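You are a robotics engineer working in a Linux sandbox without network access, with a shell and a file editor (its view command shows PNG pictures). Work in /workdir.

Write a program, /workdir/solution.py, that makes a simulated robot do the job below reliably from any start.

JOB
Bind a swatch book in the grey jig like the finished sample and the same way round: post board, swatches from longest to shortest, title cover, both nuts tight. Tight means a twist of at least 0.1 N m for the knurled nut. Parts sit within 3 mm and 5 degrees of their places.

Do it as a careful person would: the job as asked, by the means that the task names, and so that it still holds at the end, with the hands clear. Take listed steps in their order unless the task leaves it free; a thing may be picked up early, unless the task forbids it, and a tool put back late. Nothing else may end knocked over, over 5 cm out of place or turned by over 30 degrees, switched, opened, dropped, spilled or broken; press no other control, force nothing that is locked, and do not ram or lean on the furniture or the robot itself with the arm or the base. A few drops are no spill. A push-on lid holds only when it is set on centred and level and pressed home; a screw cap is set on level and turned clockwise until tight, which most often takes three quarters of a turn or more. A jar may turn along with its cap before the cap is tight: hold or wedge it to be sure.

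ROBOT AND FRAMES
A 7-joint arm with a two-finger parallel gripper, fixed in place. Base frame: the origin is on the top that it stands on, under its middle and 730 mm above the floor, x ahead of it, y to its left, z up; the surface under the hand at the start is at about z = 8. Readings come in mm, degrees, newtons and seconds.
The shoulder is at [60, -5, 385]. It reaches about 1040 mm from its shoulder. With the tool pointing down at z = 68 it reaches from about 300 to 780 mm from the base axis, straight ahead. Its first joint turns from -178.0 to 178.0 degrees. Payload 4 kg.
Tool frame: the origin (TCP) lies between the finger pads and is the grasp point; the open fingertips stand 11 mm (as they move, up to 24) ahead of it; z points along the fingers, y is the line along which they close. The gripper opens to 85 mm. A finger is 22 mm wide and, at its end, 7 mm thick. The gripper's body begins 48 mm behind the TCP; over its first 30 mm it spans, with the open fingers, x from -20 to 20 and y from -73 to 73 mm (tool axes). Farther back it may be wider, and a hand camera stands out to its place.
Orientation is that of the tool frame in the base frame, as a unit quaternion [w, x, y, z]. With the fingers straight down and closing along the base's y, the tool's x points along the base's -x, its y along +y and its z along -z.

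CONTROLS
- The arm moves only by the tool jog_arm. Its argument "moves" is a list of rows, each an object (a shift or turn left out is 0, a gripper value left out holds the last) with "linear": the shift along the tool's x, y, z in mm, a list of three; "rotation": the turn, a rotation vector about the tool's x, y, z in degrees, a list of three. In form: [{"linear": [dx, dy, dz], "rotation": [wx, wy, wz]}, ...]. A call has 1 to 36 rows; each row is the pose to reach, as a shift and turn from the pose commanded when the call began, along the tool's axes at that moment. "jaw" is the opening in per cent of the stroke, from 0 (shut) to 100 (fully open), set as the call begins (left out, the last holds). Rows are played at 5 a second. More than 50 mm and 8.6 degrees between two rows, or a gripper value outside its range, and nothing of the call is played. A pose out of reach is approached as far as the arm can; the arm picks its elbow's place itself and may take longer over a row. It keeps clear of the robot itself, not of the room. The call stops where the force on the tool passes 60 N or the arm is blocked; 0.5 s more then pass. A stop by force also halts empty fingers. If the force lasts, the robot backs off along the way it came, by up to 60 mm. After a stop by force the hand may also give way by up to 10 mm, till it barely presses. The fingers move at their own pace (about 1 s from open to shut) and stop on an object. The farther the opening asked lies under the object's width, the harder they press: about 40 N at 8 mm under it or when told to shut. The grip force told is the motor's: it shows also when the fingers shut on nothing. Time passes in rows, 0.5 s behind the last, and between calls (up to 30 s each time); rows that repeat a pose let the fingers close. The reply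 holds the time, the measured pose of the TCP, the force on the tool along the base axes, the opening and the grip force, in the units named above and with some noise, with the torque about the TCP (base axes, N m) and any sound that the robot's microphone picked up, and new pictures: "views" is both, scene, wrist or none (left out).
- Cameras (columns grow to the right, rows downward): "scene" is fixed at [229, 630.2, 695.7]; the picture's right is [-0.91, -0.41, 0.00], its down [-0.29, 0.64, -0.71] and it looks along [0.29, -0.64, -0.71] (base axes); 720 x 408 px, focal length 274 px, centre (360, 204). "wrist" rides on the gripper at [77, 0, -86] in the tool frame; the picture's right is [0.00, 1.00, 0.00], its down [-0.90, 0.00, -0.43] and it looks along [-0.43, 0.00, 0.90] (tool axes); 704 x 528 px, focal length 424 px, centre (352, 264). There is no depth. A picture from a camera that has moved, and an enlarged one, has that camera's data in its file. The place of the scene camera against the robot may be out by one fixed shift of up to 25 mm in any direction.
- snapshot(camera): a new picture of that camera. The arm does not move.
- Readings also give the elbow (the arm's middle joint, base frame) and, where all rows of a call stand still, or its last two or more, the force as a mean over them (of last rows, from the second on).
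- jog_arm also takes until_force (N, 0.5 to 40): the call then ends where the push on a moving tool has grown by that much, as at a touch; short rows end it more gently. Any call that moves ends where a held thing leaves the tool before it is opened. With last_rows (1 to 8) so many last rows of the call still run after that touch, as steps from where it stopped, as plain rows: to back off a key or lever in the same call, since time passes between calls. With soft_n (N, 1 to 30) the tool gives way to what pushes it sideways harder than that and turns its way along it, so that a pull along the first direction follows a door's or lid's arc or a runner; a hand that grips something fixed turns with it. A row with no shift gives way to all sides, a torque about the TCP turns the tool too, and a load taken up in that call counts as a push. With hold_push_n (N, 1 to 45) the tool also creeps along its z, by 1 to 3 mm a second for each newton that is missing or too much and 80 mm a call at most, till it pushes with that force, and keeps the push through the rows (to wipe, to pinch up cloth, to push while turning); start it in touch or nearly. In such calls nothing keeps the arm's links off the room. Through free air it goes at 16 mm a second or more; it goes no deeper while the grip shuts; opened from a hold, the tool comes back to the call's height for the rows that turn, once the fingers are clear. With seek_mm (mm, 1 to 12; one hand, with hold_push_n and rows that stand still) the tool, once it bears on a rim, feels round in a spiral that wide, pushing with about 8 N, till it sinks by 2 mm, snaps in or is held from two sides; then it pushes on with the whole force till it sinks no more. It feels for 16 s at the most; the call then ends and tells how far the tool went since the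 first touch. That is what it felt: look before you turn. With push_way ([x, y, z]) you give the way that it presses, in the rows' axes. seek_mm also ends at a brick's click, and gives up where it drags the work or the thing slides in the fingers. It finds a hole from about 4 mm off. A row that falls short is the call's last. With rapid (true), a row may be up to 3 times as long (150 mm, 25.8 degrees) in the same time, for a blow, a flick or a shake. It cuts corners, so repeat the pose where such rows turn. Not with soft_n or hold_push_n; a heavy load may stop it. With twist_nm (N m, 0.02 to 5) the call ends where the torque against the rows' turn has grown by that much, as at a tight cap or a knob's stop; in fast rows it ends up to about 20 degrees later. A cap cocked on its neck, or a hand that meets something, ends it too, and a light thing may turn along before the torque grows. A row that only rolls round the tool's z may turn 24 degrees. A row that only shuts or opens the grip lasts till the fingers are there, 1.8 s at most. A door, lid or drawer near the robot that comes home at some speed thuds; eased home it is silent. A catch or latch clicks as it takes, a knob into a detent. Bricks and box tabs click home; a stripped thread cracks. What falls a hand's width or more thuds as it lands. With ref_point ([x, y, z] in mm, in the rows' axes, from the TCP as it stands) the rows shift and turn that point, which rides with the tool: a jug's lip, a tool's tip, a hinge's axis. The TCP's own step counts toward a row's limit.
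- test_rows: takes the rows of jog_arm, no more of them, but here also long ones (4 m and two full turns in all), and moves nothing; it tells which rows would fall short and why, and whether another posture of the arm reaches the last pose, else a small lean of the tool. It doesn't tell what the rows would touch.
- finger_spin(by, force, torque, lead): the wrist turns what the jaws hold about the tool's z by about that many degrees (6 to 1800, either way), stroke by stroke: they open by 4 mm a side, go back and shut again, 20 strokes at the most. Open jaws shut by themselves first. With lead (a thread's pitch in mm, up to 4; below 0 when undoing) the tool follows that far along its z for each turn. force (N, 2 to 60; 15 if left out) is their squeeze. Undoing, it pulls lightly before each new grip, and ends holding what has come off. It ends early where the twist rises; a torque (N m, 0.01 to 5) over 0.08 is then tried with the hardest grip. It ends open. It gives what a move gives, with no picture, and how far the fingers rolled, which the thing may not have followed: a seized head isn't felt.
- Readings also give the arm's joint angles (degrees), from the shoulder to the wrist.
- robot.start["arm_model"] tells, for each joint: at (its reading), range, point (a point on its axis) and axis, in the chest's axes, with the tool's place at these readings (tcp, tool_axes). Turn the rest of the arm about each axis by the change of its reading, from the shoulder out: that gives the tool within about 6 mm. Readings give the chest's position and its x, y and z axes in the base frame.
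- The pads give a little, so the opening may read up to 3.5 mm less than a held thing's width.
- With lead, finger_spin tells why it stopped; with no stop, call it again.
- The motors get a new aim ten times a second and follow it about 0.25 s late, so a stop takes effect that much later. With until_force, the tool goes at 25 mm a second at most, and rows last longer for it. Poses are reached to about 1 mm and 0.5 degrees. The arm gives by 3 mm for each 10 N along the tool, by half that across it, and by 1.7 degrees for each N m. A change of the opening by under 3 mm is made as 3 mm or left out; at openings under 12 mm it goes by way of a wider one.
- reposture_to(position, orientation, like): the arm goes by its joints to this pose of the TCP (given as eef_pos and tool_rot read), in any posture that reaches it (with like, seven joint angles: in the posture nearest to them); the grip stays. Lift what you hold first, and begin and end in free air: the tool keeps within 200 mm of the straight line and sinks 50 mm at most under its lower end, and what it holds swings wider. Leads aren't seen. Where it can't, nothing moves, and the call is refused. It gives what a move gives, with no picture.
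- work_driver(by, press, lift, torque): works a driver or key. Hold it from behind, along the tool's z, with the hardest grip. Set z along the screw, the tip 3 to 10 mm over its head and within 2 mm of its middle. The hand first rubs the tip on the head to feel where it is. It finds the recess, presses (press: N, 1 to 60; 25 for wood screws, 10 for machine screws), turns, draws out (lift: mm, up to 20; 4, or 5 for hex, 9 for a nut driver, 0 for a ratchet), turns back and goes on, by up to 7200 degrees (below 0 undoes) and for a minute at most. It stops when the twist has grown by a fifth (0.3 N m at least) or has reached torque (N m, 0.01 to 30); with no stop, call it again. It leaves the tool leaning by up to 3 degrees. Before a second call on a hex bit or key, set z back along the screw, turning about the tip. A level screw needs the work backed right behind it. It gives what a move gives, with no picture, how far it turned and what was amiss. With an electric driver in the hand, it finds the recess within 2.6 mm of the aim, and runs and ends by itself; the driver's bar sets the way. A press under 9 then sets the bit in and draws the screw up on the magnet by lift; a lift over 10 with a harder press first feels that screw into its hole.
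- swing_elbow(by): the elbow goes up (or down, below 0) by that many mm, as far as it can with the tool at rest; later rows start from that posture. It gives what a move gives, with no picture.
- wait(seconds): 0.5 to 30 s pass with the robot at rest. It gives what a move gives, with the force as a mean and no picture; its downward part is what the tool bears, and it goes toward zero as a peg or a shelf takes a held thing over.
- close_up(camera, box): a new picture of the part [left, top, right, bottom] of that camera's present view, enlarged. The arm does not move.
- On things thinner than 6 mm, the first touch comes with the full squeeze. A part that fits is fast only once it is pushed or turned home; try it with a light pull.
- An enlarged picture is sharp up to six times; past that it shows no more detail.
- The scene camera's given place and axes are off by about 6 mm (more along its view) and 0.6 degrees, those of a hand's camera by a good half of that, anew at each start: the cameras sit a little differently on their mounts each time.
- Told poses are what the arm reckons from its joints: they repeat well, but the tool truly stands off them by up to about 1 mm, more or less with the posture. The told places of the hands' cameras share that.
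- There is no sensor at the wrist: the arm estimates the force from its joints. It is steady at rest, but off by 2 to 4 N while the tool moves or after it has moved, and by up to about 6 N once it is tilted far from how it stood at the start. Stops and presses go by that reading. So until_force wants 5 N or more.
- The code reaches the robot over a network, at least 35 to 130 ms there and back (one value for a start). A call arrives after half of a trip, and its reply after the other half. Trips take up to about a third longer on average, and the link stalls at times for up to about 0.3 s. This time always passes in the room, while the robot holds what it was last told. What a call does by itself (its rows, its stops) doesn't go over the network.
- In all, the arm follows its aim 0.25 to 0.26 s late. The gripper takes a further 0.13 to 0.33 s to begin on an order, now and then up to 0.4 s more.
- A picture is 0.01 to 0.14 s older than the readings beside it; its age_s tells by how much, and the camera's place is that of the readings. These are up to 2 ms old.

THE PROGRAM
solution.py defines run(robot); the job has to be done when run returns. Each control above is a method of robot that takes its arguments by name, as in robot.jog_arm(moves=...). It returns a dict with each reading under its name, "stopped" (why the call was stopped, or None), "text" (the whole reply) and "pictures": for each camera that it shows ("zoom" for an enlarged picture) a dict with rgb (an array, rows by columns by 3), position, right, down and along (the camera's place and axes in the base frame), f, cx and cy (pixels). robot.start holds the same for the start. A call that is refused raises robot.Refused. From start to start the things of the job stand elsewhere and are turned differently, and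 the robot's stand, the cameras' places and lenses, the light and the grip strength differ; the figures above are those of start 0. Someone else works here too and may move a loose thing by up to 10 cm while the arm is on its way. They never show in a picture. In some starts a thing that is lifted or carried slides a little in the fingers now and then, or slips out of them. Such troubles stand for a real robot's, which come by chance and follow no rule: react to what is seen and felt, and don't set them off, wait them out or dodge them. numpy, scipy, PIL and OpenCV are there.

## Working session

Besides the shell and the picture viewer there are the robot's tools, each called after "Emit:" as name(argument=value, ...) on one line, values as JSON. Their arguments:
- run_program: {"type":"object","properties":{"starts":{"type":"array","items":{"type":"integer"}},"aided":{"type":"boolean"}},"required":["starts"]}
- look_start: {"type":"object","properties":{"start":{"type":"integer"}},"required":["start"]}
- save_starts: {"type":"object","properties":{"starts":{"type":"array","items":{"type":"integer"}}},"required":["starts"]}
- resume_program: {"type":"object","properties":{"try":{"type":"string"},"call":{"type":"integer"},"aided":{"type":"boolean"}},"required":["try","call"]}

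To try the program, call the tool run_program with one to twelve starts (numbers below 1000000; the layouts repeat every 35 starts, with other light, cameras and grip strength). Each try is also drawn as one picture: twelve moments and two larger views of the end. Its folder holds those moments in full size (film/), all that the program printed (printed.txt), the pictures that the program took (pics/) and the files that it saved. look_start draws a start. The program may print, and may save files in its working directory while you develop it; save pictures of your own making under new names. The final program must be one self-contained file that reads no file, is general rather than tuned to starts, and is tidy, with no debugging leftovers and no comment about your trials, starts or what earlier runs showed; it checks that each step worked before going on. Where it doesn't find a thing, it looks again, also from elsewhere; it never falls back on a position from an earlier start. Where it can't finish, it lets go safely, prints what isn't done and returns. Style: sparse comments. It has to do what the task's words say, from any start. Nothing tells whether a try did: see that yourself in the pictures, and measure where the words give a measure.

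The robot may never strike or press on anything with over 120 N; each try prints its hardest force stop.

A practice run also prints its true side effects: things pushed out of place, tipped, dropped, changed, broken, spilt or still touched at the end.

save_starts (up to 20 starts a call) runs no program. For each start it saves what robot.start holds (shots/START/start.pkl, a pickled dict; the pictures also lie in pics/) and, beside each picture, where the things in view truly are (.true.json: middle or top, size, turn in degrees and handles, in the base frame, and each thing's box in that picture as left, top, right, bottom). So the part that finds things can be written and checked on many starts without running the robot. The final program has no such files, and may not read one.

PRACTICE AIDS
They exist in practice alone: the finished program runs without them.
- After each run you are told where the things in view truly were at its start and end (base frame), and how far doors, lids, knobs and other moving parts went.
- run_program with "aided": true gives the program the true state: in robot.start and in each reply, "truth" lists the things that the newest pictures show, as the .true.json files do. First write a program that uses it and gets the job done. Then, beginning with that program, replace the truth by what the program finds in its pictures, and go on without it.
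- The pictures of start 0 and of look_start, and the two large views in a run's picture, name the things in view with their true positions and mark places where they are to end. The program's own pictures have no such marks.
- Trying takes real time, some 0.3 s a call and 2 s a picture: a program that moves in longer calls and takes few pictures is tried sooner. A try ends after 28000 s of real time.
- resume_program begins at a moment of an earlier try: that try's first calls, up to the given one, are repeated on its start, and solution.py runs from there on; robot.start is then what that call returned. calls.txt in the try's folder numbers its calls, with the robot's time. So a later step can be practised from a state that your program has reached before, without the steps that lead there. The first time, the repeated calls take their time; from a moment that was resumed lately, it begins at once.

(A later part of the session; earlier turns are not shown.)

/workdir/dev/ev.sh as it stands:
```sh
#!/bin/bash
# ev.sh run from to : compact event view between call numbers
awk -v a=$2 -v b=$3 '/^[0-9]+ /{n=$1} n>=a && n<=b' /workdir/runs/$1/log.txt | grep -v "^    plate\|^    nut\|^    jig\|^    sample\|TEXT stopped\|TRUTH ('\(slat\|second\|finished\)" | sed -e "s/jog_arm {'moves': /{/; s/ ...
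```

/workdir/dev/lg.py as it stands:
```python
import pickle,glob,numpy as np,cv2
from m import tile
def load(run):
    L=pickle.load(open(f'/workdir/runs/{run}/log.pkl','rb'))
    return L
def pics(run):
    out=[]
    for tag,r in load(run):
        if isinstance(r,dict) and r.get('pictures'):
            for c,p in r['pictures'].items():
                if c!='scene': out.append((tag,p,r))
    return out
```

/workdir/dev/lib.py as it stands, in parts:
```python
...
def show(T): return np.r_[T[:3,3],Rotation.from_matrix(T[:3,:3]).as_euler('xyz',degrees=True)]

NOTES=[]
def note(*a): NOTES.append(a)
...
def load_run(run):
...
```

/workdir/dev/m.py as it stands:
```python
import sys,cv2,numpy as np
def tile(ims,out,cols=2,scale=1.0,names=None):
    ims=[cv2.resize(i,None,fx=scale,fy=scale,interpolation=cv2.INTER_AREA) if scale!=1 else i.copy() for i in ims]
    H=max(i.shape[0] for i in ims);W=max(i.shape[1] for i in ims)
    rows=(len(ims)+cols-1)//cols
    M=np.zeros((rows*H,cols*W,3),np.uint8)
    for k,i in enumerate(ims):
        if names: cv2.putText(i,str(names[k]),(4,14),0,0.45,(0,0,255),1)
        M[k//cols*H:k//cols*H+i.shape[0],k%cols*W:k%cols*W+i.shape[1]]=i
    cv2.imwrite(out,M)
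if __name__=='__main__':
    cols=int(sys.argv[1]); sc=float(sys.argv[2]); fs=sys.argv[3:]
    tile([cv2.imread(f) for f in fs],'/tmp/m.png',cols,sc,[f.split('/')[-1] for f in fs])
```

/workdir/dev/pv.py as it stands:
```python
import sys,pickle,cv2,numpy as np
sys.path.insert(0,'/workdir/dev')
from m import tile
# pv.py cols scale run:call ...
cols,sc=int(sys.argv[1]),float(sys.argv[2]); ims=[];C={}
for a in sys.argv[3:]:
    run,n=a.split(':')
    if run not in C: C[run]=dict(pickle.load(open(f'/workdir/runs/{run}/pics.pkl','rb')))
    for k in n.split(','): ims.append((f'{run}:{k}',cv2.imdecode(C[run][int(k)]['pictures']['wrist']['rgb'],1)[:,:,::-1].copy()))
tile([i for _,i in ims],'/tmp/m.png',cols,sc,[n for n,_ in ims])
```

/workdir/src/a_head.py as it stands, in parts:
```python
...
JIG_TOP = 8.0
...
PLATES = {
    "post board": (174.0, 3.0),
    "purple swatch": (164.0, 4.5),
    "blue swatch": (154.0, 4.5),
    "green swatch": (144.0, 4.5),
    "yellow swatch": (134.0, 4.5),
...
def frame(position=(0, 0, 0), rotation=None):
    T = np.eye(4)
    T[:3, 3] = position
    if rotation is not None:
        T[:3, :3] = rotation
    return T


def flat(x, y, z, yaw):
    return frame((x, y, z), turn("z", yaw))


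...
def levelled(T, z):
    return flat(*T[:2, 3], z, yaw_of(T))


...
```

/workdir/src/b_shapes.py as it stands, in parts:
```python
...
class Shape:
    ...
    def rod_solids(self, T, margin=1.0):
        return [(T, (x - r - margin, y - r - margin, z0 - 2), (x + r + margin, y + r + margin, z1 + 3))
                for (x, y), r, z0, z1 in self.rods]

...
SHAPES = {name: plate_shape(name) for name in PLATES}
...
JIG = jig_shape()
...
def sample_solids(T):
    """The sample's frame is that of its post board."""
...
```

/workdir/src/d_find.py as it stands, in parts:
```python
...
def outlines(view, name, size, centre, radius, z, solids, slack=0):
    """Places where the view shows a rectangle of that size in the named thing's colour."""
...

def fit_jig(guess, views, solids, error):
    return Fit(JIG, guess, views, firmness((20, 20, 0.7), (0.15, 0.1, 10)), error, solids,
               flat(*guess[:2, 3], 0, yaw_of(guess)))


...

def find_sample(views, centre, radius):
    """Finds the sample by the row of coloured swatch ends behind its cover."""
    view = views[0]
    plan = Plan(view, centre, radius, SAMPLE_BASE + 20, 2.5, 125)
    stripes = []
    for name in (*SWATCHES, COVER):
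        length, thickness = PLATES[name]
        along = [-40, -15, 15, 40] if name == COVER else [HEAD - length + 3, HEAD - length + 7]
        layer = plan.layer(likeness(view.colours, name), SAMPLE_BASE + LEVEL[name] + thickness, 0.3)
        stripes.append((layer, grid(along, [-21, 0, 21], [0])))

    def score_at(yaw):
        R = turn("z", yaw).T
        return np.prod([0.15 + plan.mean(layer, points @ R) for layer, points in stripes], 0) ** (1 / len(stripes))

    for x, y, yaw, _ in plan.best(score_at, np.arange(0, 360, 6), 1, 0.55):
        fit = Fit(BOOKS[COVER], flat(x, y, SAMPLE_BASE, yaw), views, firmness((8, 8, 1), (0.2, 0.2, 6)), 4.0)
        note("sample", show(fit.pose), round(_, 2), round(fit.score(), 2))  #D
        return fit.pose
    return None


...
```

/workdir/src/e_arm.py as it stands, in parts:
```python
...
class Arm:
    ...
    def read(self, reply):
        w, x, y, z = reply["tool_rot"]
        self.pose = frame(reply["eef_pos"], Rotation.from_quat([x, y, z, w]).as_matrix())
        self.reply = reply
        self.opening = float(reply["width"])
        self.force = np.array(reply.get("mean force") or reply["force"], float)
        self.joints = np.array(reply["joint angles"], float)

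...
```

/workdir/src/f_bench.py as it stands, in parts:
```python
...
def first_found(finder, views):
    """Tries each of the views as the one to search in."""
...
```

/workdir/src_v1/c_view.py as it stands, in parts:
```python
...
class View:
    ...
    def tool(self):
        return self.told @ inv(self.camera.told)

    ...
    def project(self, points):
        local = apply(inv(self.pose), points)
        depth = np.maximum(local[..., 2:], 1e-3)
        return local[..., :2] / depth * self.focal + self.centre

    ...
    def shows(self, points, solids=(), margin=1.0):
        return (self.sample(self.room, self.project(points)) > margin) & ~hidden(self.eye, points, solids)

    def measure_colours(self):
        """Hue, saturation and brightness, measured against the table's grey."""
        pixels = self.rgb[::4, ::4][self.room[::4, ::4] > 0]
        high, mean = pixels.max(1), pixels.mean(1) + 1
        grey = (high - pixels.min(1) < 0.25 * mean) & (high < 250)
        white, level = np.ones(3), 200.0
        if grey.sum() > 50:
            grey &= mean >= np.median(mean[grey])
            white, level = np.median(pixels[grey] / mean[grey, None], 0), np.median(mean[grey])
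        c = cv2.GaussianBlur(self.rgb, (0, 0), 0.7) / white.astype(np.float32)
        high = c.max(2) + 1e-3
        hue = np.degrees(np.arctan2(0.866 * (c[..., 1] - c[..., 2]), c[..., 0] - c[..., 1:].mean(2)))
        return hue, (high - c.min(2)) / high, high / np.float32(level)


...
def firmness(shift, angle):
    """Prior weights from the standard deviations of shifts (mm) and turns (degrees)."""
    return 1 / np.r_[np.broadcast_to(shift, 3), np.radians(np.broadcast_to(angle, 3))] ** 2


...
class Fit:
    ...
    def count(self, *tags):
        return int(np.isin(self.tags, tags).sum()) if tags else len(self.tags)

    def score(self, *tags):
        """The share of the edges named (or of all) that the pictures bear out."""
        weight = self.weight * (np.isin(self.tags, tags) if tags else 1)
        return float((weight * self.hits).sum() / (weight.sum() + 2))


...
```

```bash
cd /workdir && dev/ev.sh 016_start17 347 520 "T ('\(paper\|post\|title\)\|551, 75, 51\|^[0-9]* {[0-9]*[,}].*[^e] $" | grep -v "^[0-9]* {" | head -60; echo ======; n=$(awk '/^[0-9]+ /{n=$1} /TROUBLE \(0/{print n; exit}' runs/016_start20/log.txt); dev/ev.sh 016_start20 $n 400 "T ('\(paper\|post\|title\)" | grep "##\|T (\|V}" | sed 's/ F \[.*//' | head -90
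```

```text
## nut take [517.87 108.17 78.39 180. 0. -43.55] 0.6
## hover nut [519.82 102.58 56.02 -25.31 -74.39 -40.76] 0.5
## nut take [544.37 248.07 36.72 180. 0. 2.82] 0.2
## hover nut [ 543.97 248.6 13.44 -171.48 84.11 -168.62] 0.07
## nut take [527.26 104.7 70.99 180. 0. -29.14] 4.9
## hover nut [525.77 100.54 54.76 1.63 89.62 155.43] 0.78
## nut take [525.77 100.54 71.63 180. 0. -26.2 ] 3.0
## close nut [525.76 100.46 55.09 1.22 89.48 154.97] 0.87
## yaw [520.95 103.19 45.5 0. 0. -45.12] 0.6
 T ('knurled nut', (20, 19, 11)) ([521, 103, 55], 45, 90, [42, 67])
## close nut [ 521.2 103.35 56.15 -179.93 -89.87 134.97] 0.72
## yaw [520.95 103.19 45.5 0. 0. -45.12] 0.6
## TROUBLE (1,) the arm stopped: stopped in row 1: the held thing left the tool
 T ('knurled nut', (20, 19, 11)) ([519, 106, 55], 53, 90, [42, 67])
## screwed [ 1.23 -1.18 10.97 -0.03 0.03 -0. ] 0.26
## nut take [448.43 107.61 59.88 180. 0. 4.44] 28.1
## hover nut [ 447.96 107.9 40.58 177.68 87.31 -177.9 ] 0.69
## nut take [447.96 107.9 57.23 180. 0. 4.43] 36.4
## close nut [ 448.08 107.41 42.38 -179.46 80.76 -176.99] 0.56
## TROUBLE (1,) the fingers missed the nut
## screwed [ 1. -1.1 10.32 -0. -0.02 -0. ] 0.24
## nut take [458.14 107.85 60.42 180. 28. 2.47] 34.7
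## hover nut [ 447.79 108.05 41.4 -179.47 80.76 -176.99] 0.41
## nut take [514.65 101.77 67.04 180. 0. 77.06] 15.5
## hover nut [ 513.26 101.98 47.15 171.46 82.22 -111.55] 0.36
## nut take [523.25 110.12 70.54 180. 0. -32.83] 6.3
## hover nut [ 519.71 106.26 54.75 97.2 88.82 -120.35] 0.85
## nut take [519.71 106.26 71.64 180. 0. -37.55] 3.0
## close nut [ 519.95 106.14 54.63 92.81 88.83 -124.57] 0.86
## yaw [520.95 103.19 45.5 0. 0. -45.12] 0.6
 T ('knurled nut', (20, 19, 11)) ([520, 104, 55], 45, 90, [42, 67])
## close nut [520.64 103.5 55.83 179.98 -89.93 134.88] 0.7
## yaw [520.95 103.19 45.5 0. 0. -45.12] 0.6
 T ('knurled nut', (20, 19, 11)) ([520, 103, 55], 45, 90, [42, 67])
## close nut [520.44 103.48 55.6 179.96 -89.97 134.84] 0.72
## yaw [520.95 103.19 45.5 0. 0. -45.12] 0.6
 T ('knurled nut', (20, 19, 11)) ([521, 103, 55], 45, 90, [42, 67])
## close nut [520.88 103.47 56.02 179.89 -89.77 134.78] 0.71
## yaw [520.95 103.19 45.5 0. 0. -45.12] 0.6
 T ('knurled nut', (20, 19, 11)) ([521, 103, 55], 44, 90, [42, 67])
## close nut [520.98 103.31 56. 179.86 -89.71 134.75] 0.72
## yaw [520.95 103.19 45.5 0. 0. -45.12] 0.6
## close nut [521.03 103.1 56.3 179.85 -89.85 134.75] 0.71
## yaw [520.95 103.19 45.5 0. 0. -45.12] 0.6
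 T ('knurled nut', (20, 19, 11)) ([520, 104, 55], 45, 90, [42, 67])
## close nut [520.68 103.99 55.8 179.94 -89.95 134.77] 0.67
## yaw [520.95 103.19 45.5 0. 0. -45.12] 0.6
## TROUBLE (1,) the arm stopped: INJECTED the held thing left the tool
 T ('knurled nut', (20, 19, 11)) ([507, 113, 51], 12, 180, [45, 56])
## screwed [ 1.42 -0.92 11.15 -0.01 0.01 -0. ] 0.24
## nut take [446.85 87.65 57.45 180. 0. 68.51] 18.1
## hover nut [446.77 88. 41.26 11.31 31.32 -90.44] 0.64
## nut take [446.77 88. 57.85 180. 0. 68.51] 18.5
## close nut [448.56 90.25 42.51 12.18 31.17 -90.48] 0.39
## TROUBLE (1,) the nut has moved
## screwed [ 0.35 -0.74 9.23 -0.02 0.04 -0. ] 0.22
## nut take [446.77 88. 57.85 180. 0. 68.51] 17.4
## hover nut [447.22 87.88 41.3 11.32 31.32 -90.44] 0.63
## nut take [447.22 87.88 57.9 180. 0. 68.51] 18.8
## close nut [447.24 84.6 35.55 19.98 43.69 -86.08] 0.47
======
## TROUBLE (0,) the arm stopped: INJECTED the held thing left the tool
272 {6, jaw: 70.4, V} [507.2, 74.4, 113]
273 {5, jaw: 70.4, V} [551.2, 74.8, 112.8]
 T ('knurled nut', (20, 19, 11)) ([632, 71, 10], -104, 90, [0, 19])
## screwed [ 1.78 -1.42 9.77 -0. 0.02 -0. ] 0.16
## nut take [445.54 -6.54 26.38 180. 0. -0.23] 0.0
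275 {7, jaw: 77.5, V} [445.4, -6.6, 136.9]
## hover nut [445.6 -6.27 5.54 0. 0. 0. ] 0.93
## nut take [445.6 -6.27 26.42 180. 0. -0.19] 0.0
277 {4, V} [445.3, -7.1, 54.8]
## close nut [445.53 -6.38 5.83 -0.02 -0.01 -0. ] 0.93
## TROUBLE (0,) the arm stopped: INJECTED the held thing left the tool
286 {6, jaw: 70.4, V} [506.3, 75.8, 111.7]
 T ('knurled nut', (20, 19, 11)) ([446, -7, 6], -75, 0, [0, 11])
287 {5, jaw: 70.4, V} [550.8, 75.3, 112.3]
## screwed [ 1.41 -1.31 9.04 -0.02 -0.04 0. ] 0.15
## nut take [445.53 -6.38 26.71 180. 0. -0.2 ] 0.0
289 {7, jaw: 77.5, V} [445.1, -5.6, 136.2]
## hover nut [446.4 -7.05 5.92 -0.02 -0.01 -0. ] 0.92
## nut take [446.4 -7.05 26.79 180. 0. -0.3 ] 0.0
291 {4, V} [446.3, -7.1, 54.2]
## close nut [446.53 -7.06 6.13 0.11 -0.04 -0. ] 0.93
## yaw [551.33 75.14 56.9 0. 0. 15.05] 0.1
296 {9, V} [550.7, 75.9, 108.8]
 T ('knurled nut', (20, 19, 11)) ([550, 76, 88], -58, 0, [82, 94])
## held nut [ -0.21 0.14 19.99 179.77 -0.16 0.07] 0.84
## posts [-0.16 -0.57 0. 0. 0. -0.74] 0.57 [ 0.07 -0.21 0. 0. 0. -0.73] 0.81 16
297 {5, V} [550.6, 75.5, 83.8]
 T ('knurled nut', (20, 19, 11)) ([632, 71, 10], -104, 90, [0, 19])
 T ('knurled nut', (20, 19, 11)) ([550, 75, 63], -58, 1, [57, 68])
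## held nut [ -0.35 0.13 19.89 179.77 -0.39 0.07] 0.91
300 {4, V} [550.9, 74.8, 77.6]
 T ('knurled nut', (20, 19, 11)) ([551, 75, 57], -58, 0, [51, 62])
## held nut [ -0.41 0.15 20.23 179.77 -0.75 0.07] 0.89
## nut at [ 0.25 0.33 0.47 -0.18 0.35 0.07]
313 {24, jaw: 70.4, V} [506.5, 75, 113.4]
 T ('knurled nut', (20, 19, 11)) ([551, 75, 51], -66, 0, [45, 56])
314 {5, jaw: 70.4, V} [551.2, 75.8, 113.4]
 T ('knurled nut', (20, 19, 11)) ([632, 71, 10], -104, 90, [0, 19])
## screwed [-0.54 -0.45 0.46 -0. 0.06 0. ] 0.93
316 {8, jaw: 100, V} [425.5, -6.1, 229.9]
## nut take [444.02 85.75 62.8 180. 0. 0.87] 28.3
317 {6, jaw: 77.5, V} [443.7, 85.9, 172.1]
## hover nut [ 444.09 86.61 47.02 179.62 85.3 -179.51] 0.59
## nut take [444.09 86.61 63.5 180. 0. 0.87] 41.3
319 {4, V} [444, 86.7, 91.6]
## close nut [437.48 88.14 36.81 1.41 83.86 -7.46] 0.65
## TROUBLE (1,) something is in the way beside the nut
324 {5, jaw: 70.4, V} [444.3, 74.6, 112.5]
325 {5, jaw: 70.4, V} [489.5, 74.9, 112.6]
## screwed [ 2.8 0.02 10.2 -0.04 0.04 -0. ] 0.21
## nut take [447.43 86.59 55.08 180. 28. -8.88] 35.7
327 {8, jaw: 77.5, V} [498, 78, 152.3]
## hover nut [427.21 89.53 26.2 2.32 86.12 -6.58] 0.65
## nut take [427.21 89.53 42.75 180. 0. -8.91] 24.5
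329 {4, V} [427.3, 88.5, 71.1]
## close nut [427.47 89.97 25.5 2.1 85.9 -6.7 ] 0.44
## TROUBLE (1,) the nut has moved
332 {5, jaw: 70.4, V} [444.3, 75.8, 112.6]
333 {5, jaw: 70.4, V} [489, 75.7, 113]
## screwed [ 1.74 -0.63 8.92 -0.04 0.01 -0. ] 0.19
## nut take [427.21 89.53 42.75 180. 0. -8.91] 15.0
335 {5, jaw: 77.5, V} [427, 89.9, 152]
## hover nut [426.78 89.96 29.64 2.33 86.12 -6.58] 0.2
## nut take [445.58 74.48 63.06 180. 0. 0.78] 19.1
336 {5, jaw: 77.5, V} [445.9, 75.4, 172.8]
## hover nut [ 445.57 74.28 44.02 179.65 77.13 -179.58] 0.69
## nut take [439.22 74.2 61.76 180. -16. 0.78] 31.8
338 {4, V} [431.3, 74.7, 88.2]
## close nut [ 446.83 75.03 52.63 -179.96 77.34 -179.58] 0.66
## TROUBLE (1,) the fingers missed the nut
344 {6, jaw: 70.4, V} [444, 74.9, 112.9]
345 {5, jaw: 70.4, V} [488.8, 75.1, 112.3]
## screwed [ 3.02 0.07 11.66 -0.04 0.05 0. ] 0.2
## nut take [451.7 75.06 70.12 180. 12. 0.37] 22.6
347 {5, jaw: 77.5, V} [473.9, 75.2, 177.4]
## hover nut [ 447.55 75.68 55.05 -179.95 77.36 -179.58] 0.21
## nut take [451.54 94.05 61.15 180. 4. 0.61] 27.5
348 {5, jaw: 77.5, V} [458.6, 94, 170.7]
## hover nut [449.27 92.58 44.67 -0.84 63.37 179.58] 0.8
## nut take [452.56 92.61 61.27 180. 8. 0.53] 42.6
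350 {4, V} [456.2, 92.4, 88.8]
## close nut [448.65 92.35 43.46 -0.79 63.5 179.58] 0.55
## TROUBLE (1,) the fingers missed the nut
357 {5, jaw: 70.4, V} [443.5, 75.9, 113.2]
 T ('knurled nut', (20, 19, 11)) ([551, 75, 51], -65, 0, [45, 56])
358 {5, jaw: 70.4, V} [488.5, 75.1, 113.2]
## screwed [ 2.29 -0.19 9.89 -0.06 0.02 -0. ] 0.18
## nut take [451.94 92.38 60.06 180. 8. 0.46] 42.8
360 {5, jaw: 77.5, V} [466.4, 92.7, 169.8]
```

```bash
cd /workdir && cat > dev/crop.py <<'E'
from lib import *
from m import tile
# crop.py half scale cols run:calls:x,y,z ...
h,sc,cols=int(sys.argv[1]),float(sys.argv[2]),int(sys.argv[3]); ims=[];lab=[]
for a in sys.argv[4:]:
    run,ns,p=a.split(':'); P,view,jig,sample,log=load_run(run); p=np.array(p.split(','),float)
    ns=[n for n in sorted(P) if int(ns.split('-')[0])<=n<=int(ns.split('-')[-1])]
    for n in ns:
        v=view(n)
        if not v.shows(p[None])[0]: continue
        u=v.project(p); ims.append(cv2.getRectSubPix(v.rgb.astype(np.uint8),(2*h,2*h),tuple(map(float,u)))[:,:,::-1].copy()); lab.append(f'{n} d{norm(v.eye-p):.0f}')
ims=[cv2.resize(i,None,fx=sc,fy=sc,interpolation=cv2.INTER_CUBIC) for i in ims]
tile(ims[:cols*4],'/tmp/m.png',cols,1,lab)
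E
cd dev && python3 crop.py 50 1.9 8 016_start20:272-345:632,71,10 016_start17:339-365:525,102,55
```

```text
(no output)
```

View /tmp/m.png

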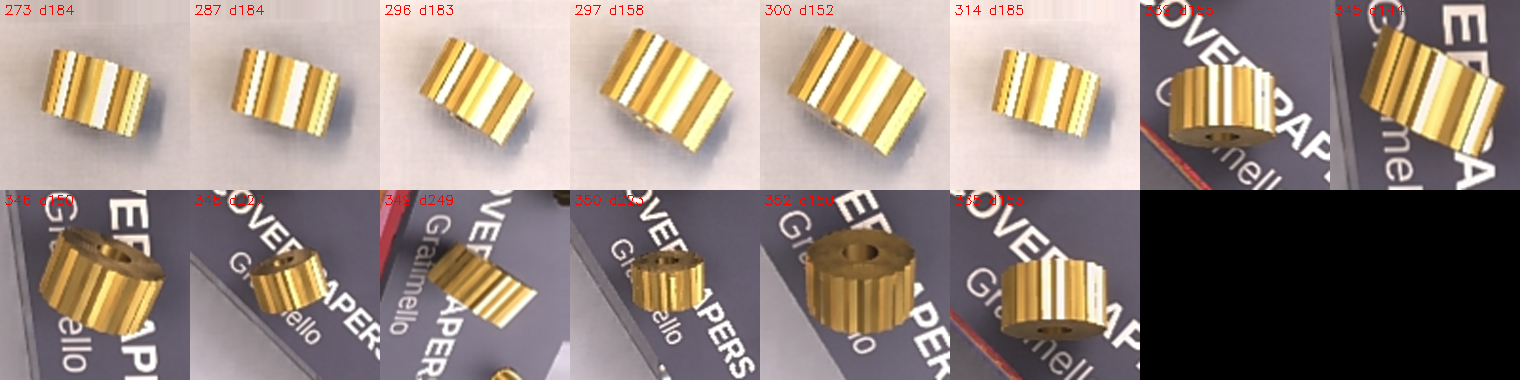

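```bash
cd /workdir && for a in "15 missed.the.orange" "18 way.beside.the.title" "19 way.beside.the.orange" "22 missed.the.purple" "22 way.beside.the.purple"; do set -- $a; n=$(awk -v p="$2" '/^[0-9]+ /{n=$1} $0~p{print n; exit}' runs/016_start$1/log.txt); echo "== $1 $n"; dev/ev.sh 016_start$1 $((n-4)) $n "T ('" | tail -9; done; grep -c "" /dev/null; grep -h "TRUTH ('\(paper\|title\)" runs/016_*/log.txt | grep -v ", 0, \[\|, 1, \[" | awk '{print $(NF-2)}' | sort -n | uniq -c | tr '\n' ' '
```

```text
== 15 165
161 {8, jaw: 77.5, V} [345.5, -213, 50.8] F [0.8, 0.1, -0.2] w 66.1 0.0 
## close orange swatch [ 359.74 -212.31 8.34 -0.04 -0.18 0.33] 0.85
162 {1} [345.2, -212.4, 41.3] F [-0.1, 1, 0.1] w 66.1 0.0 
163 {6, uf: 6.0} [344.7, -212.3, 28.1] F [-0.4, 0.5, 1.8] w 66.1 0.1 stopped in row 6: force
164 {1} [344.4, -211.9, 30.3] F [0.8, 0.3, -1.3] w 66.1 0.0 
165 {5, jaw: 56.9} [344.9, -212.5, 33.4] F [-0.7, 0.9, 4.9] w 48.4 0.7 
## TROUBLE ('orange swatch',) the fingers missed the orange swatch
== 18 264
## grip title cover [ 0. 0. 18.99 180. 0. 0. ] 0.4
261 {6, jaw: 77.5, V} [480.1, 223.1, 144.2] F [1.4, 0.5, 0.3] w 66.0 0.1 
## hover title cover [480.67 222.5 0.19 0. -0.06 -0.06] 0.92
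## grip title cover [ 0. 0. 18.99 180. 0. 0. ] 0.4
262 {7, jaw: 77.5, V} [480.2, 222.3, 42.4] F [-0.7, 0.9, 2.6] w 66.0 0.1 
## close title cover [480.75 222.76 0.17 -0.05 0.11 -0.11] 0.82
263 {1} [480, 223.2, 32.8] F [0.1, 0.2, 1.2] w 66.0 0.0 
264 {6, uf: 6.0} [480.6, 223.5, 19.2] F [-1.1, 0, 1.6] w 66.0 0.7 stopped in row 6: force
## TROUBLE ('title cover',) something is in the way beside the title cover
== 19 131
## grip orange swatch [-15. 0. 18.99 180. 0. 0. ] 15.7
128 {6, jaw: 77.5, V} [476.8, 225.2, 146.2] F [1.8, -2.2, 1.5] w 66.4 0.1 
## hover orange swatch [491.62 195.36 5.34 -11.56 0.03 -0.05] 0.93
## grip orange swatch [-15. 0. 18.99 180. 0. 0. ] 19.0
129 {6, jaw: 77.5, V} [477.2, 204.2, 47] F [2.7, -0.4, 0.3] w 66.4 0.0 
## close orange swatch [491.53 195.62 5.38 -11.02 -0.12 0.01] 0.81
130 {1} [476.3, 202.6, 39.3] F [1.1, 0.1, 3.1] w 66.4 0.7 
131 {6, uf: 6.0} [476.1, 202.4, 38.9] F [0.8, 0.1, 3.7] w 66.4 0.8 stopped in row 3: force
## TROUBLE ('orange swatch',) something is in the way beside the orange swatch
== 22 53
49 {7, jaw: 77.5, V} [485.5, 219, 41.5] F [-0.4, -1.7, 1.6] w 66.3 0.0 
## close purple swatch [521.34 219.35 -0.04 0.09 -0.06 0.16] 0.92
50 {1} [485.9, 218.9, 33.1] F [-0.3, -0.8, 0.7] w 66.3 0.1 
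51 {6, uf: 6.0} [486.9, 219.5, 19.6] F [-1.6, 0.9, 1.9] w 66.3 0.1 stopped in row 6: force
52 {1} [486.5, 219, 22.1] F [-0.4, 2.1, -0.5] w 65.9 0.0 
53 {5, jaw: 56.9} [487.7, 219, 25.3] F [-1.5, 1.2, 6] w 48.5 1.0 
## TROUBLE ('purple swatch',) the fingers missed the purple swatch
== 22 59
## grip purple swatch [-24.84 0. 19.59 180. 12. 0. ] 10.1
56 {5, jaw: 77.5, V} [523.7, 220.1, 141.8] F [1, -1, 1.4] w 65.9 0.0 
## hover purple swatch [521.51 217.11 -0. -0.05 -0.12 0.71] 0.91
## grip purple swatch [-15. 0. 18.99 180. 0. 0. ] 18.9
57 {7, jaw: 77.5, V} [507.1, 216.7, 42.4] F [0.7, -1.1, 0.1] w 65.9 0.0 
## close purple swatch [521.5 217.1 -0.01 -0.04 -0.08 0.71] 0.89
58 {1} [507.8, 217.1, 33.2] F [0.5, 0, 1.8] w 65.9 0.0 
59 {6, uf: 6.0} [507, 218.3, 25] F [0.1, 2.1, 2.1] w 65.9 0.2 stopped in row 6: force
## TROUBLE ('purple swatch',) something is in the way beside the purple swatch
0
      2 2,       1 5,       1 6,       3 7,       2 8,       2 9,       2 11,       5 13,       2 14,       3 15,       1 16,       2 17,       6 20,       1 34, 
```

```bash
cd /workdir && grep -h -A5 "## drag" runs/016_start22/log.txt | grep -v TEXT | sed 's/ M \[[^]]*\]//; s/ q \[[^]]*\]//' | cut -c1-170; for f in runs/01[2-6]*/log.txt; do grep -h -A8 "## close \(.*swatch\|title\)" $f | grep -B4 -A3 "until_force.*stopped" | grep "## close\|until_force\|'jaw': 56.9" | sed 's/ M \[[^]]*\]//; s/ q \[[^]]*\]//; s/jog_arm//; s/stopped in row \([0-9]*\).*/STOP \1/; s/  */ /g' | cut -c1-130; done | head -70
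```

```text
## drag [486.62 216.73  28.39 180.     0.    27.5 ] [-17.68  17.68   0.  ]
63 jog_arm {'moves': 8, 'jaw': 0.0} t 143.6 [486.7, 217.8, 144.2] F [1.9, -0.2, 0.7] w 0.0 20.5 
64 jog_arm {'moves': 3} t 144.7 [487.4, 218.6, 48.6] F [2.0, -1.3, 1.3] w 0.0 20.1 
65 jog_arm {'moves': 17, 'until_force': 6.0} t 147.9 [486.9, 216.6, 28.2] F [0.1, 2.3, 2.6] w 0.0 20.3 stopped in row 13: the force on the tool changed by as much as was 
66 jog_arm {'moves': 9, 'hold_push_n': 8.0, 'push_way': [0.0, 0.0, 1.0]} t 150.3 [471.1, 233.8, 28.4] F [3.3, -1.4, 7.8] w 0.0 14.6 
## close title cover [456.57 193.53 9.28 -19.79 -0.03 3.98] 0.84
172 {'moves': 6, 'until_force': 6.0} t 316.8 [454.1, 200.9, 29.6] F [-1.3, -0.6, 3.4] w 66.0 0.0 STOP 6
## close title cover [456.46 193.24 9.16 -19.68 -0.18 4.08] 0.83
179 {'moves': 6, 'until_force': 6.0} t 327.0 [443.5, 200.4, 31.2] F [-2.3, -2.2, 1.0] w 66.0 0.0 STOP 6
## close title cover [456.6 193.12 9.24 -19.74 -0.2 4.1 ] 0.84
186 {'moves': 6, 'until_force': 6.0} t 337.4 [422.3, 197.2, 29.2] F [-0.1, -1.2, 2.7] w 66.0 0.0 STOP 6
156 {'moves': 3, 'jaw': 56.9} t 312.0 [349.7, -160.5, 101.7] F [-0.6, 0.9, 0.8] w 48.7 0.1 
## close orange swatch [ 359.74 -212.31 8.34 -0.04 -0.18 0.33] 0.85
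163 {'moves': 6, 'until_force': 6.0} t 324.0 [344.7, -212.3, 28.1] F [-0.4, 0.5, 1.8] w 66.1 0.1 STOP 6
165 {'moves': 5, 'jaw': 56.9} t 327.1 [344.9, -212.5, 33.4] F [-0.7, 0.9, 4.9] w 48.4 0.7 
## close red swatch [555.49 -85.92 6.53 13.38 -0.22 2.01] 0.8
233 {'moves': 5, 'until_force': 6.0} t 443.9 [541.5, -86.9, 36.2] F [-1.0, 2.5, 3.7] w 66.4 0.1 STOP 3
## close red swatch [556.04 -86.01 6.82 13.25 -0.26 2.06] 0.89
239 {'moves': 5, 'until_force': 6.0} t 453.2 [582.9, -85.0, 35.4] F [-2.2, 3.1, 0.5] w 66.1 0.1 STOP 3
## close red swatch [472.53 -56.68 6.53 13.15 -0.11 19.4 ] 0.93
289 {'moves': 6, 'until_force': 6.0} t 552.6 [469.2, -62.9, 25.5] F [-1.1, 0.2, 1.8] w 66.1 0.0 STOP 6
## close red swatch [472.51 -56.96 6.53 13.18 -0.26 19.38] 0.9
295 {'moves': 6, 'until_force': 6.0} t 561.6 [450.9, -69.7, 25.8] F [-0.4, 2.3, 2.7] w 66.1 0.0 STOP 6
## close red swatch [472.46 -57.11 6.41 13.16 -0.2 19.13] 0.94
309 {'moves': 6, 'until_force': 6.0} t 587.4 [469.6, -63.1, 25.5] F [0.1, 1.9, 1.9] w 66.1 0.1 STOP 6
## close red swatch [472.6 -56.98 6.5 13.15 -0.21 19.14] 0.92
315 {'moves': 6, 'until_force': 6.0} t 596.8 [450.8, -69.1, 25.6] F [-1.6, 1.7, 2.1] w 66.1 0.0 STOP 6
115 {'moves': 3, 'jaw': 56.9} t 242.1 [486.4, 170.1, 102.6] F [-1.0, -1.1, 0.1] w 48.6 0.0 
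## close orange swatch [458.07 172.35 -0.04 -0.28 -0.19 0.52] 0.89
122 {'moves': 6, 'until_force': 6.0} t 252.8 [443.0, 172.9, 19.6] F [-0.7, 0.3, 3.3] w 66.1 0.1 STOP 6
124 {'moves': 5, 'jaw': 56.9} t 255.7 [443.5, 172.3, 22.6] F [-0.4, 0.6, 1.6] w 53.9 23.5 
257 {'moves': 3, 'jaw': 56.9} t 467.4 [511.7, 220.8, 105.1] F [-0.4, 0.0, -0.6] w 48.0 0.1 
## close title cover [480.75 222.76 0.17 -0.05 0.11 -0.11] 0.82
264 {'moves': 6, 'until_force': 6.0} t 478.1 [480.6, 223.5, 19.2] F [-1.1, 0.0, 1.6] w 66.0 0.7 STOP 6
124 {'moves': 3, 'jaw': 56.9} t 264.1 [477.3, 183.7, 102.2] F [0.0, 0.0, 0.4] w 48.4 0.1 
## close orange swatch [491.53 195.62 5.38 -11.02 -0.12 0.01] 0.81
131 {'moves': 6, 'until_force': 6.0} t 276.2 [476.1, 202.4, 38.9] F [0.8, 0.1, 3.7] w 66.4 0.8 STOP 3
## close orange swatch [524.95 229.95 0.18 0.1 -0.18 -2.88] 0.9
145 {'moves': 6, 'until_force': 6.0} t 306.3 [510.2, 231.0, 17.3] F [2.9, -2.1, -0.7] w 66.4 0.2 STOP 6
147 {'moves': 5, 'jaw': 56.9} t 309.2 [510.2, 231.2, 20.4] F [2.4, -2.9, -1.3] w 54.0 16.8 
## close pink swatch [494.93 174.57 0.72 -0.02 -0.13 6.39] 0.83
194 {'moves': 6, 'until_force': 6.0} t 388.0 [485.1, 173.8, 19.4] F [0.9, 0.0, 2.2] w 66.5 0.5 STOP 6
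196 {'moves': 5, 'jaw': 56.9} t 391.0 [485.0, 173.8, 22.0] F [1.0, -1.3, -0.4] w 54.0 18.4 
## close purple swatch [521.34 219.35 -0.04 0.09 -0.06 0.16] 0.92
51 {'moves': 6, 'until_force': 6.0} t 123.5 [486.9, 219.5, 19.6] F [-1.6, 0.9, 1.9] w 66.3 0.1 STOP 6
53 {'moves': 5, 'jaw': 56.9} t 127.0 [487.7, 219.0, 25.3] F [-1.5, 1.2, 6.0] w 48.5 1.0 
## close purple swatch [521.5 217.1 -0.01 -0.04 -0.08 0.71] 0.89
59 {'moves': 6, 'until_force': 6.0} t 136.6 [507.0, 218.3, 25.0] F [0.1, 2.1, 2.1] w 65.9 0.2 STOP 6
```

```bash
cd /workdir && for f in runs/01[56]*/log.txt; do grep -h "## grip" $f | awk '{k=$3; if(!(k in s)){s[k]=1; printf "%s ", $NF}} END{print ""}'; done; ls dev; sed -n 1,40p dev/t_plan.py 2>/dev/null
```

```text
1.4 0.3 2.1 0.6 0.3 0.5 3.3 1.2 0.5 
0.1 1.5 0.7 0.9 0.5 2.6 1.3 0.5 0.8 
1.7 3.1 0.3 0.9 0.2 4.1 0.8 0.2 0.9 
0.3 0.4 0.7 0.6 0.2 0.5 1.2 0.2 0.5 
0.3 0.6 0.3 0.3 0.8 0.7 0.2 0.3 
1.4 1.5 0.3 0.7 0.2 1.7 0.8 0.2 0.6 
0.3 1.3 1.5 0.7 1.0 1.8 1.9 1.0 0.7 
0.9 0.8 0.4 0.7 0.2 1.1 0.8 0.3 0.6 
1.0 2.5 0.3 0.8 0.1 2.8 0.7 0.2 1.0 
0.4 
0.1 0.5 0.7 0.7 1.1 0.7 1.0 0.9 0.6 
0.4 1.5 1.2 0.7 0.3 1.7 2.0 0.7 1.3 
base0.py
cal4.npz
cal_007_start0.pkl
cal_007_start14.pkl
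cal_007_start16.pkl
cal_007_start25.pkl
cal_007_start3.pkl
cal_007_start8.pkl
cal_008_start4.pkl
col.py
cor_007_start0.pkl
cor_007_start14.pkl
cor_007_start16.pkl
cor_007_start25.pkl
cor_007_start3.pkl
cor_007_start8.pkl
cor_008_start4.pkl
crop.py
debug.py
ev.sh
exp1.py
exp2.py
exp3.py
faults.py
geo0.py
geo1.py
geo2.py
lg.py
lib.py
lv.sh
m.py
pv.py
t_bias.py
t_cal.py
t_col.py
t_find.py
t_v2.py
```

```bash
cd /workdir && python3 - <<'E'
import re
def sub(f,a,b,n=1):
    s=open(f).read(); assert s.count(a)>=1,(f,a); 
    assert n==0 or s.count(a)==n,(f,a,s.count(a)); open(f,'w').write(s.replace(a,b))
def between(f,a,b,new):
    s=open(f).read(); i=s.index(a); j=s.index(b,i) if b else len(s); open(f,'w').write(s[:i]+new+s[j:])
sub('src/c_view.py','''        c = cv2.GaussianBlur(self.rgb, (0, 0), 0.7) / white.astype(np.float32)
''','''        # Burnt-out pixels have to stay white.
        c = np.minimum(cv2.GaussianBlur(self.rgb, (0, 0), 0.7) / white, 255 / white.max()).astype(np.float32)
''')
between('src/d_find.py','def fit_jig(','def find_sample(','''class JigFit(Fit):
    def __init__(self, guess, views, solids, error):
        super().__init__(JIG, levelled(guess, 0), views, firmness((20, 20, 0.7), (0.15, 0.1, 10)), error, solids)
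        self.quality = np.sqrt(self.score("plate") * self.score("stop")) * (self.count("stop") > 30)


def refit_jig(guess, views, solids):
    """The jig's edges lie close together, so a fit may settle a few mm off: it is begun from several places."""
    shifts = [(x, 0, 0) for x in (0, -3, 3, -6, 6, -9, 9)] + [(0, y, 0) for y in (-4, 4, -8, 8)]
    return max((JigFit(guess @ frame(shift), views, solids, 1.5) for shift in shifts), key=lambda fit: fit.quality)


def find_jig(views, centre, radius, solids):
    for x, y, yaw, _ in outlines(views[0], "jig", (196, 79), centre, radius, JIG_TOP, solids):
        fit = refit_jig(JigFit(flat(x, y, 0, yaw), views, solids, 3.0).pose, views, solids)
        note("jig", show(fit.pose), round(_, 3), round(fit.score("plate"), 2), round(fit.score("stop"), 2))  #D
        if fit.quality > 0.68 and fit.count("stop") > 100:
            return fit.pose
    return None


''')
E
cat > dev/t_jig.py <<'E'
from lib import *
def say(*a): print('##',*a)
for d in sorted(glob.glob('/workdir/runs/01[456]_*')):
    run=os.path.basename(d)
    P,view,jig,sample,log=load_run(run)
    ns=sorted(P); views=[view(n) for n in ns[1:6]+ns[:1]]
    solids=sample_solids(sample)
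    pose=lambda s:(lambda c: frame(c[:3],Rotation.from_euler('xyz',c[3:],degrees=True).as_matrix()))(np.array(s.split(),float))
    for name in PLATES:
        m=re.search(r'## %s \[(.*?)\]'%name,log)
        if m: T=pose(m.group(1)); solids+=SHAPES[name].solids(T)+SHAPES[name].rod_solids(T)
    t=time.time(); NOTES.clear()
    J=first_found(lambda vs: find_jig(vs,jig[:3,3]+(20,10,0),220,solids),views)
    # close view
    n=0;held=None
    for l in log.splitlines():
        m=re.match(r'(\d+) ',l)
        if m: n=int(m.group(1))
        m=re.match(r'## held post board \[(.*?)\]',l)
        if m: held=pose(m.group(1))
        if l.startswith('## jig') and held is not None: break
    v=view(n); f=refit_jig(jig,[v],SHAPES[BOARD].solids(v.tool@inv(held))); f0=JigFit(jig,[v],SHAPES[BOARD].solids(v.tool@inv(held)),1.5)
    print(run,len(NOTES),NOTES[-1][1][[0,1,5]],NOTES[-1][3:],'%.1fs'%(time.time()-t),'close',show(f.pose)[[0,1,5]],round(f.quality,2),f.count('stop'),round(f0.quality,2))
E
cd dev && python3 t_jig.py
```

```text
014_start1 1 [530.39 139.64  -0.05] (0.83, 0.8) 1.2s close [530.14 138.87  -0.06] 0.72 88 0.72
014_start10 1 [529.59 140.01   0.01] (0.91, 0.89) 1.2s close [530.29 140.38  -0.24] 0.79 52 0.79
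014_start11 1 [531.18 139.54  -0.03] (0.84, 0.81) 1.2s close [531.03 140.18  -0.18] 0.78 106 0.72
014_start12 1 [531.48 140.26   0.16] (0.83, 0.83) 1.1s close [531.8  141.1    0.18] 0.72 109 0.72
014_start13 1 [531.1  139.5    0.01] (0.83, 0.85) 1.2s close [531.06 140.52   0.12] 0.77 82 0.77
014_start2 1 [530.44 139.88   0.01] (0.82, 0.84) 1.2s close [530.24 140.54   0.12] 0.74 96 0.74
014_start4 1 [530.14 139.12  -0.09] (0.83, 0.84) 1.2s close [530.24 139.56  -0.13] 0.84 107 0.84
014_start5 1 [530.79 139.3    0.05] (0.89, 0.89) 1.2s close [530.39 139.96  -0.02] 0.81 99 0.81
014_start6 1 [529.5   39.8    0.06] (0.83, 0.8) 1.2s close [529.62  39.88   0.16] 0.65 107 0.65
014_start7 1 [529.94  90.18   0.09] (0.86, 0.82) 1.2s close [529.99  90.3    0.15] 0.79 105 0.78
014_start8 1 [ 530.36 -160.1     0.01] (0.78, 0.77) 1.2s close [ 531.08 -160.99   -0.03] 0.59 103 0.59
014_start9 1 [ 530.56  139.81 -179.89] (0.77, 0.79) 1.2s close [530.44 140.41   0.09] 0.81 101 0.8
015_start1 1 [530.34 139.63  -0.03] (0.83, 0.81) 1.3s close [530.03 138.85  -0.09] 0.69 88 0.68
015_start10 1 [529.59 139.87  -0.03] (0.9, 0.91) 1.2s close [530.22 140.29  -0.23] 0.8 55 0.8
015_start16 1 [480.54 139.81   0.03] (0.86, 0.89) 1.2s close [480.5  139.64   0.14] 0.67 92 0.67
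015_start4 1 [530.18 139.11  -0.1 ] (0.82, 0.83) 1.2s close [530.2  139.67  -0.12] 0.84 107 0.84
016_start15 24 [674.29  63.33   0.02] (0.59, 0.2) 22.7s close [ 530.38 -159.88   -0.02] 0.58 87 0.58
016_start17 1 [480.98  89.66   0.02] (0.91, 0.91) 1.3s close [480.76  90.22  -0.04] 0.71 80 0.71
016_start18 1 [529.59 140.69   0.06] (0.84, 0.88) 1.3s close [529.92 140.72  -0.01] 0.75 99 0.75
016_start19 1 [479.83 139.64   0.01] (0.91, 0.89) 1.2s close [482.05 139.54   0.03] 0.76 96 0.76
016_start20 1 [480.1   90.04  -0.03] (0.9, 0.88) 1.3s close [480.13  90.01  -0.08] 0.79 61 0.79
016_start21 1 [530.29  40.23   0.02] (0.81, 0.85) 1.2s close [530.48  40.03   0.1 ] 0.72 57 0.49
016_start22 1 [530.34 139.73  -0.02] (0.81, 0.77) 1.3s close [530.46 140.18  -0.12] 0.66 107 0.66
016_start23 1 [530.11 140.22   0.02] (0.9, 0.9) 1.3s close [530.36 140.52  -0.04] 0.75 100 0.75
```

```bash
cd /workdir && grep "^    jig" runs/016_start15/log.txt; python3 dev/pv.py 3 0.6 016_start15:3,4,5,6,7,8; cat > dev/t_jig2.py <<'E'
from lib import *
P,view,jig,sample,log=load_run('016_start15')
ns=sorted(P); views=[view(n) for n in ns[1:6]+ns[:1]]
for v in views:
    f=JigFit(flat(530,-160,0,0),[v],sample_solids(sample),1.5); print(show(f.pose),f.score('plate'),f.score('stop'),f.count('stop'),v.noise)
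f=JigFit(flat(530,-160,0,0),views,sample_solids(sample),1.5); print(show(f.pose),f.score('plate'),f.score('stop'),f.count('stop'))
E
cd dev; python3 t_jig2.py
```

```text
    jig [ 535.21 -160.03   -0.41    0.2     0.18   -0.01] 0.291 0.6 0.45
    jig [ 523.46 -160.27   -1.33    0.12   -0.01    0.1 ] 0.083 0.59 0.27
    jig [ 535.49 -148.09    0.93   -0.      0.08   -0.1 ] 0.067 0.28 0.36
    jig [ 565.45 -159.97   -0.67    0.1    -0.08    0.09] 0.051 0.5 0.2
    jig [ 529.87 -160.07   -0.3     0.35    0.21   -0.01] 0.151 0.69 0.64
    jig [ 520.18 -160.22   -1.23    0.12    0.06    0.07] 0.12 0.57 0.23
    jig [780.11  62.99  -6.65  -0.24  -0.01  -0.14] 0.111 0.7 0.27
    jig [ 584.29 -160.1    -1.17    0.02   -0.09    0.12] 0.106 0.5 0.13
[ 529.62 -159.95    0.29    0.03    0.02    0.08] 0.7267967981422505 0.6651554622718259 141 2.5915403366088867
[ 530.05 -159.87   -0.5     0.05    0.     -0.25] 0.7382698958814853 0.6445947180105613 65 2.4944393634796143
[ 529.96 -159.81    0.28    0.12    0.05   -0.03] 0.6333040094849739 0.6628627183307498 170 2.4944376945495605
[ 529.77 -159.59    0.14    0.05   -0.01    0.31] 0.6486308733001351 0.5323084540326487 94 2.4801580905914307
[ 530.01 -160.82    0.83   -0.05   -0.02    0.04] 0.6994919147874628 0.727077645408671 200 2.575411796569824
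[ 530.01 -159.74    0.62    0.06    0.      0.1 ] 0.6519363906822706 0.7608247997767147 130 2.555553913116455
[ 529.86 -160.09   -0.29    0.34    0.21   -0.01] 0.683930865727887 0.6592945871883952 800Traceback (most recent call last):
  File "/workdir/dev/pv.py", line 9, in <module>
    for k in n.split(','): ims.append((f'{run}:{k}',cv2.imdecode(C[run][int(k)]['pictures']['wrist']['rgb'],1)[:,:,::-1].copy()))
                                                                 ~~~~~~^^^^^^^^
KeyError: 3
```

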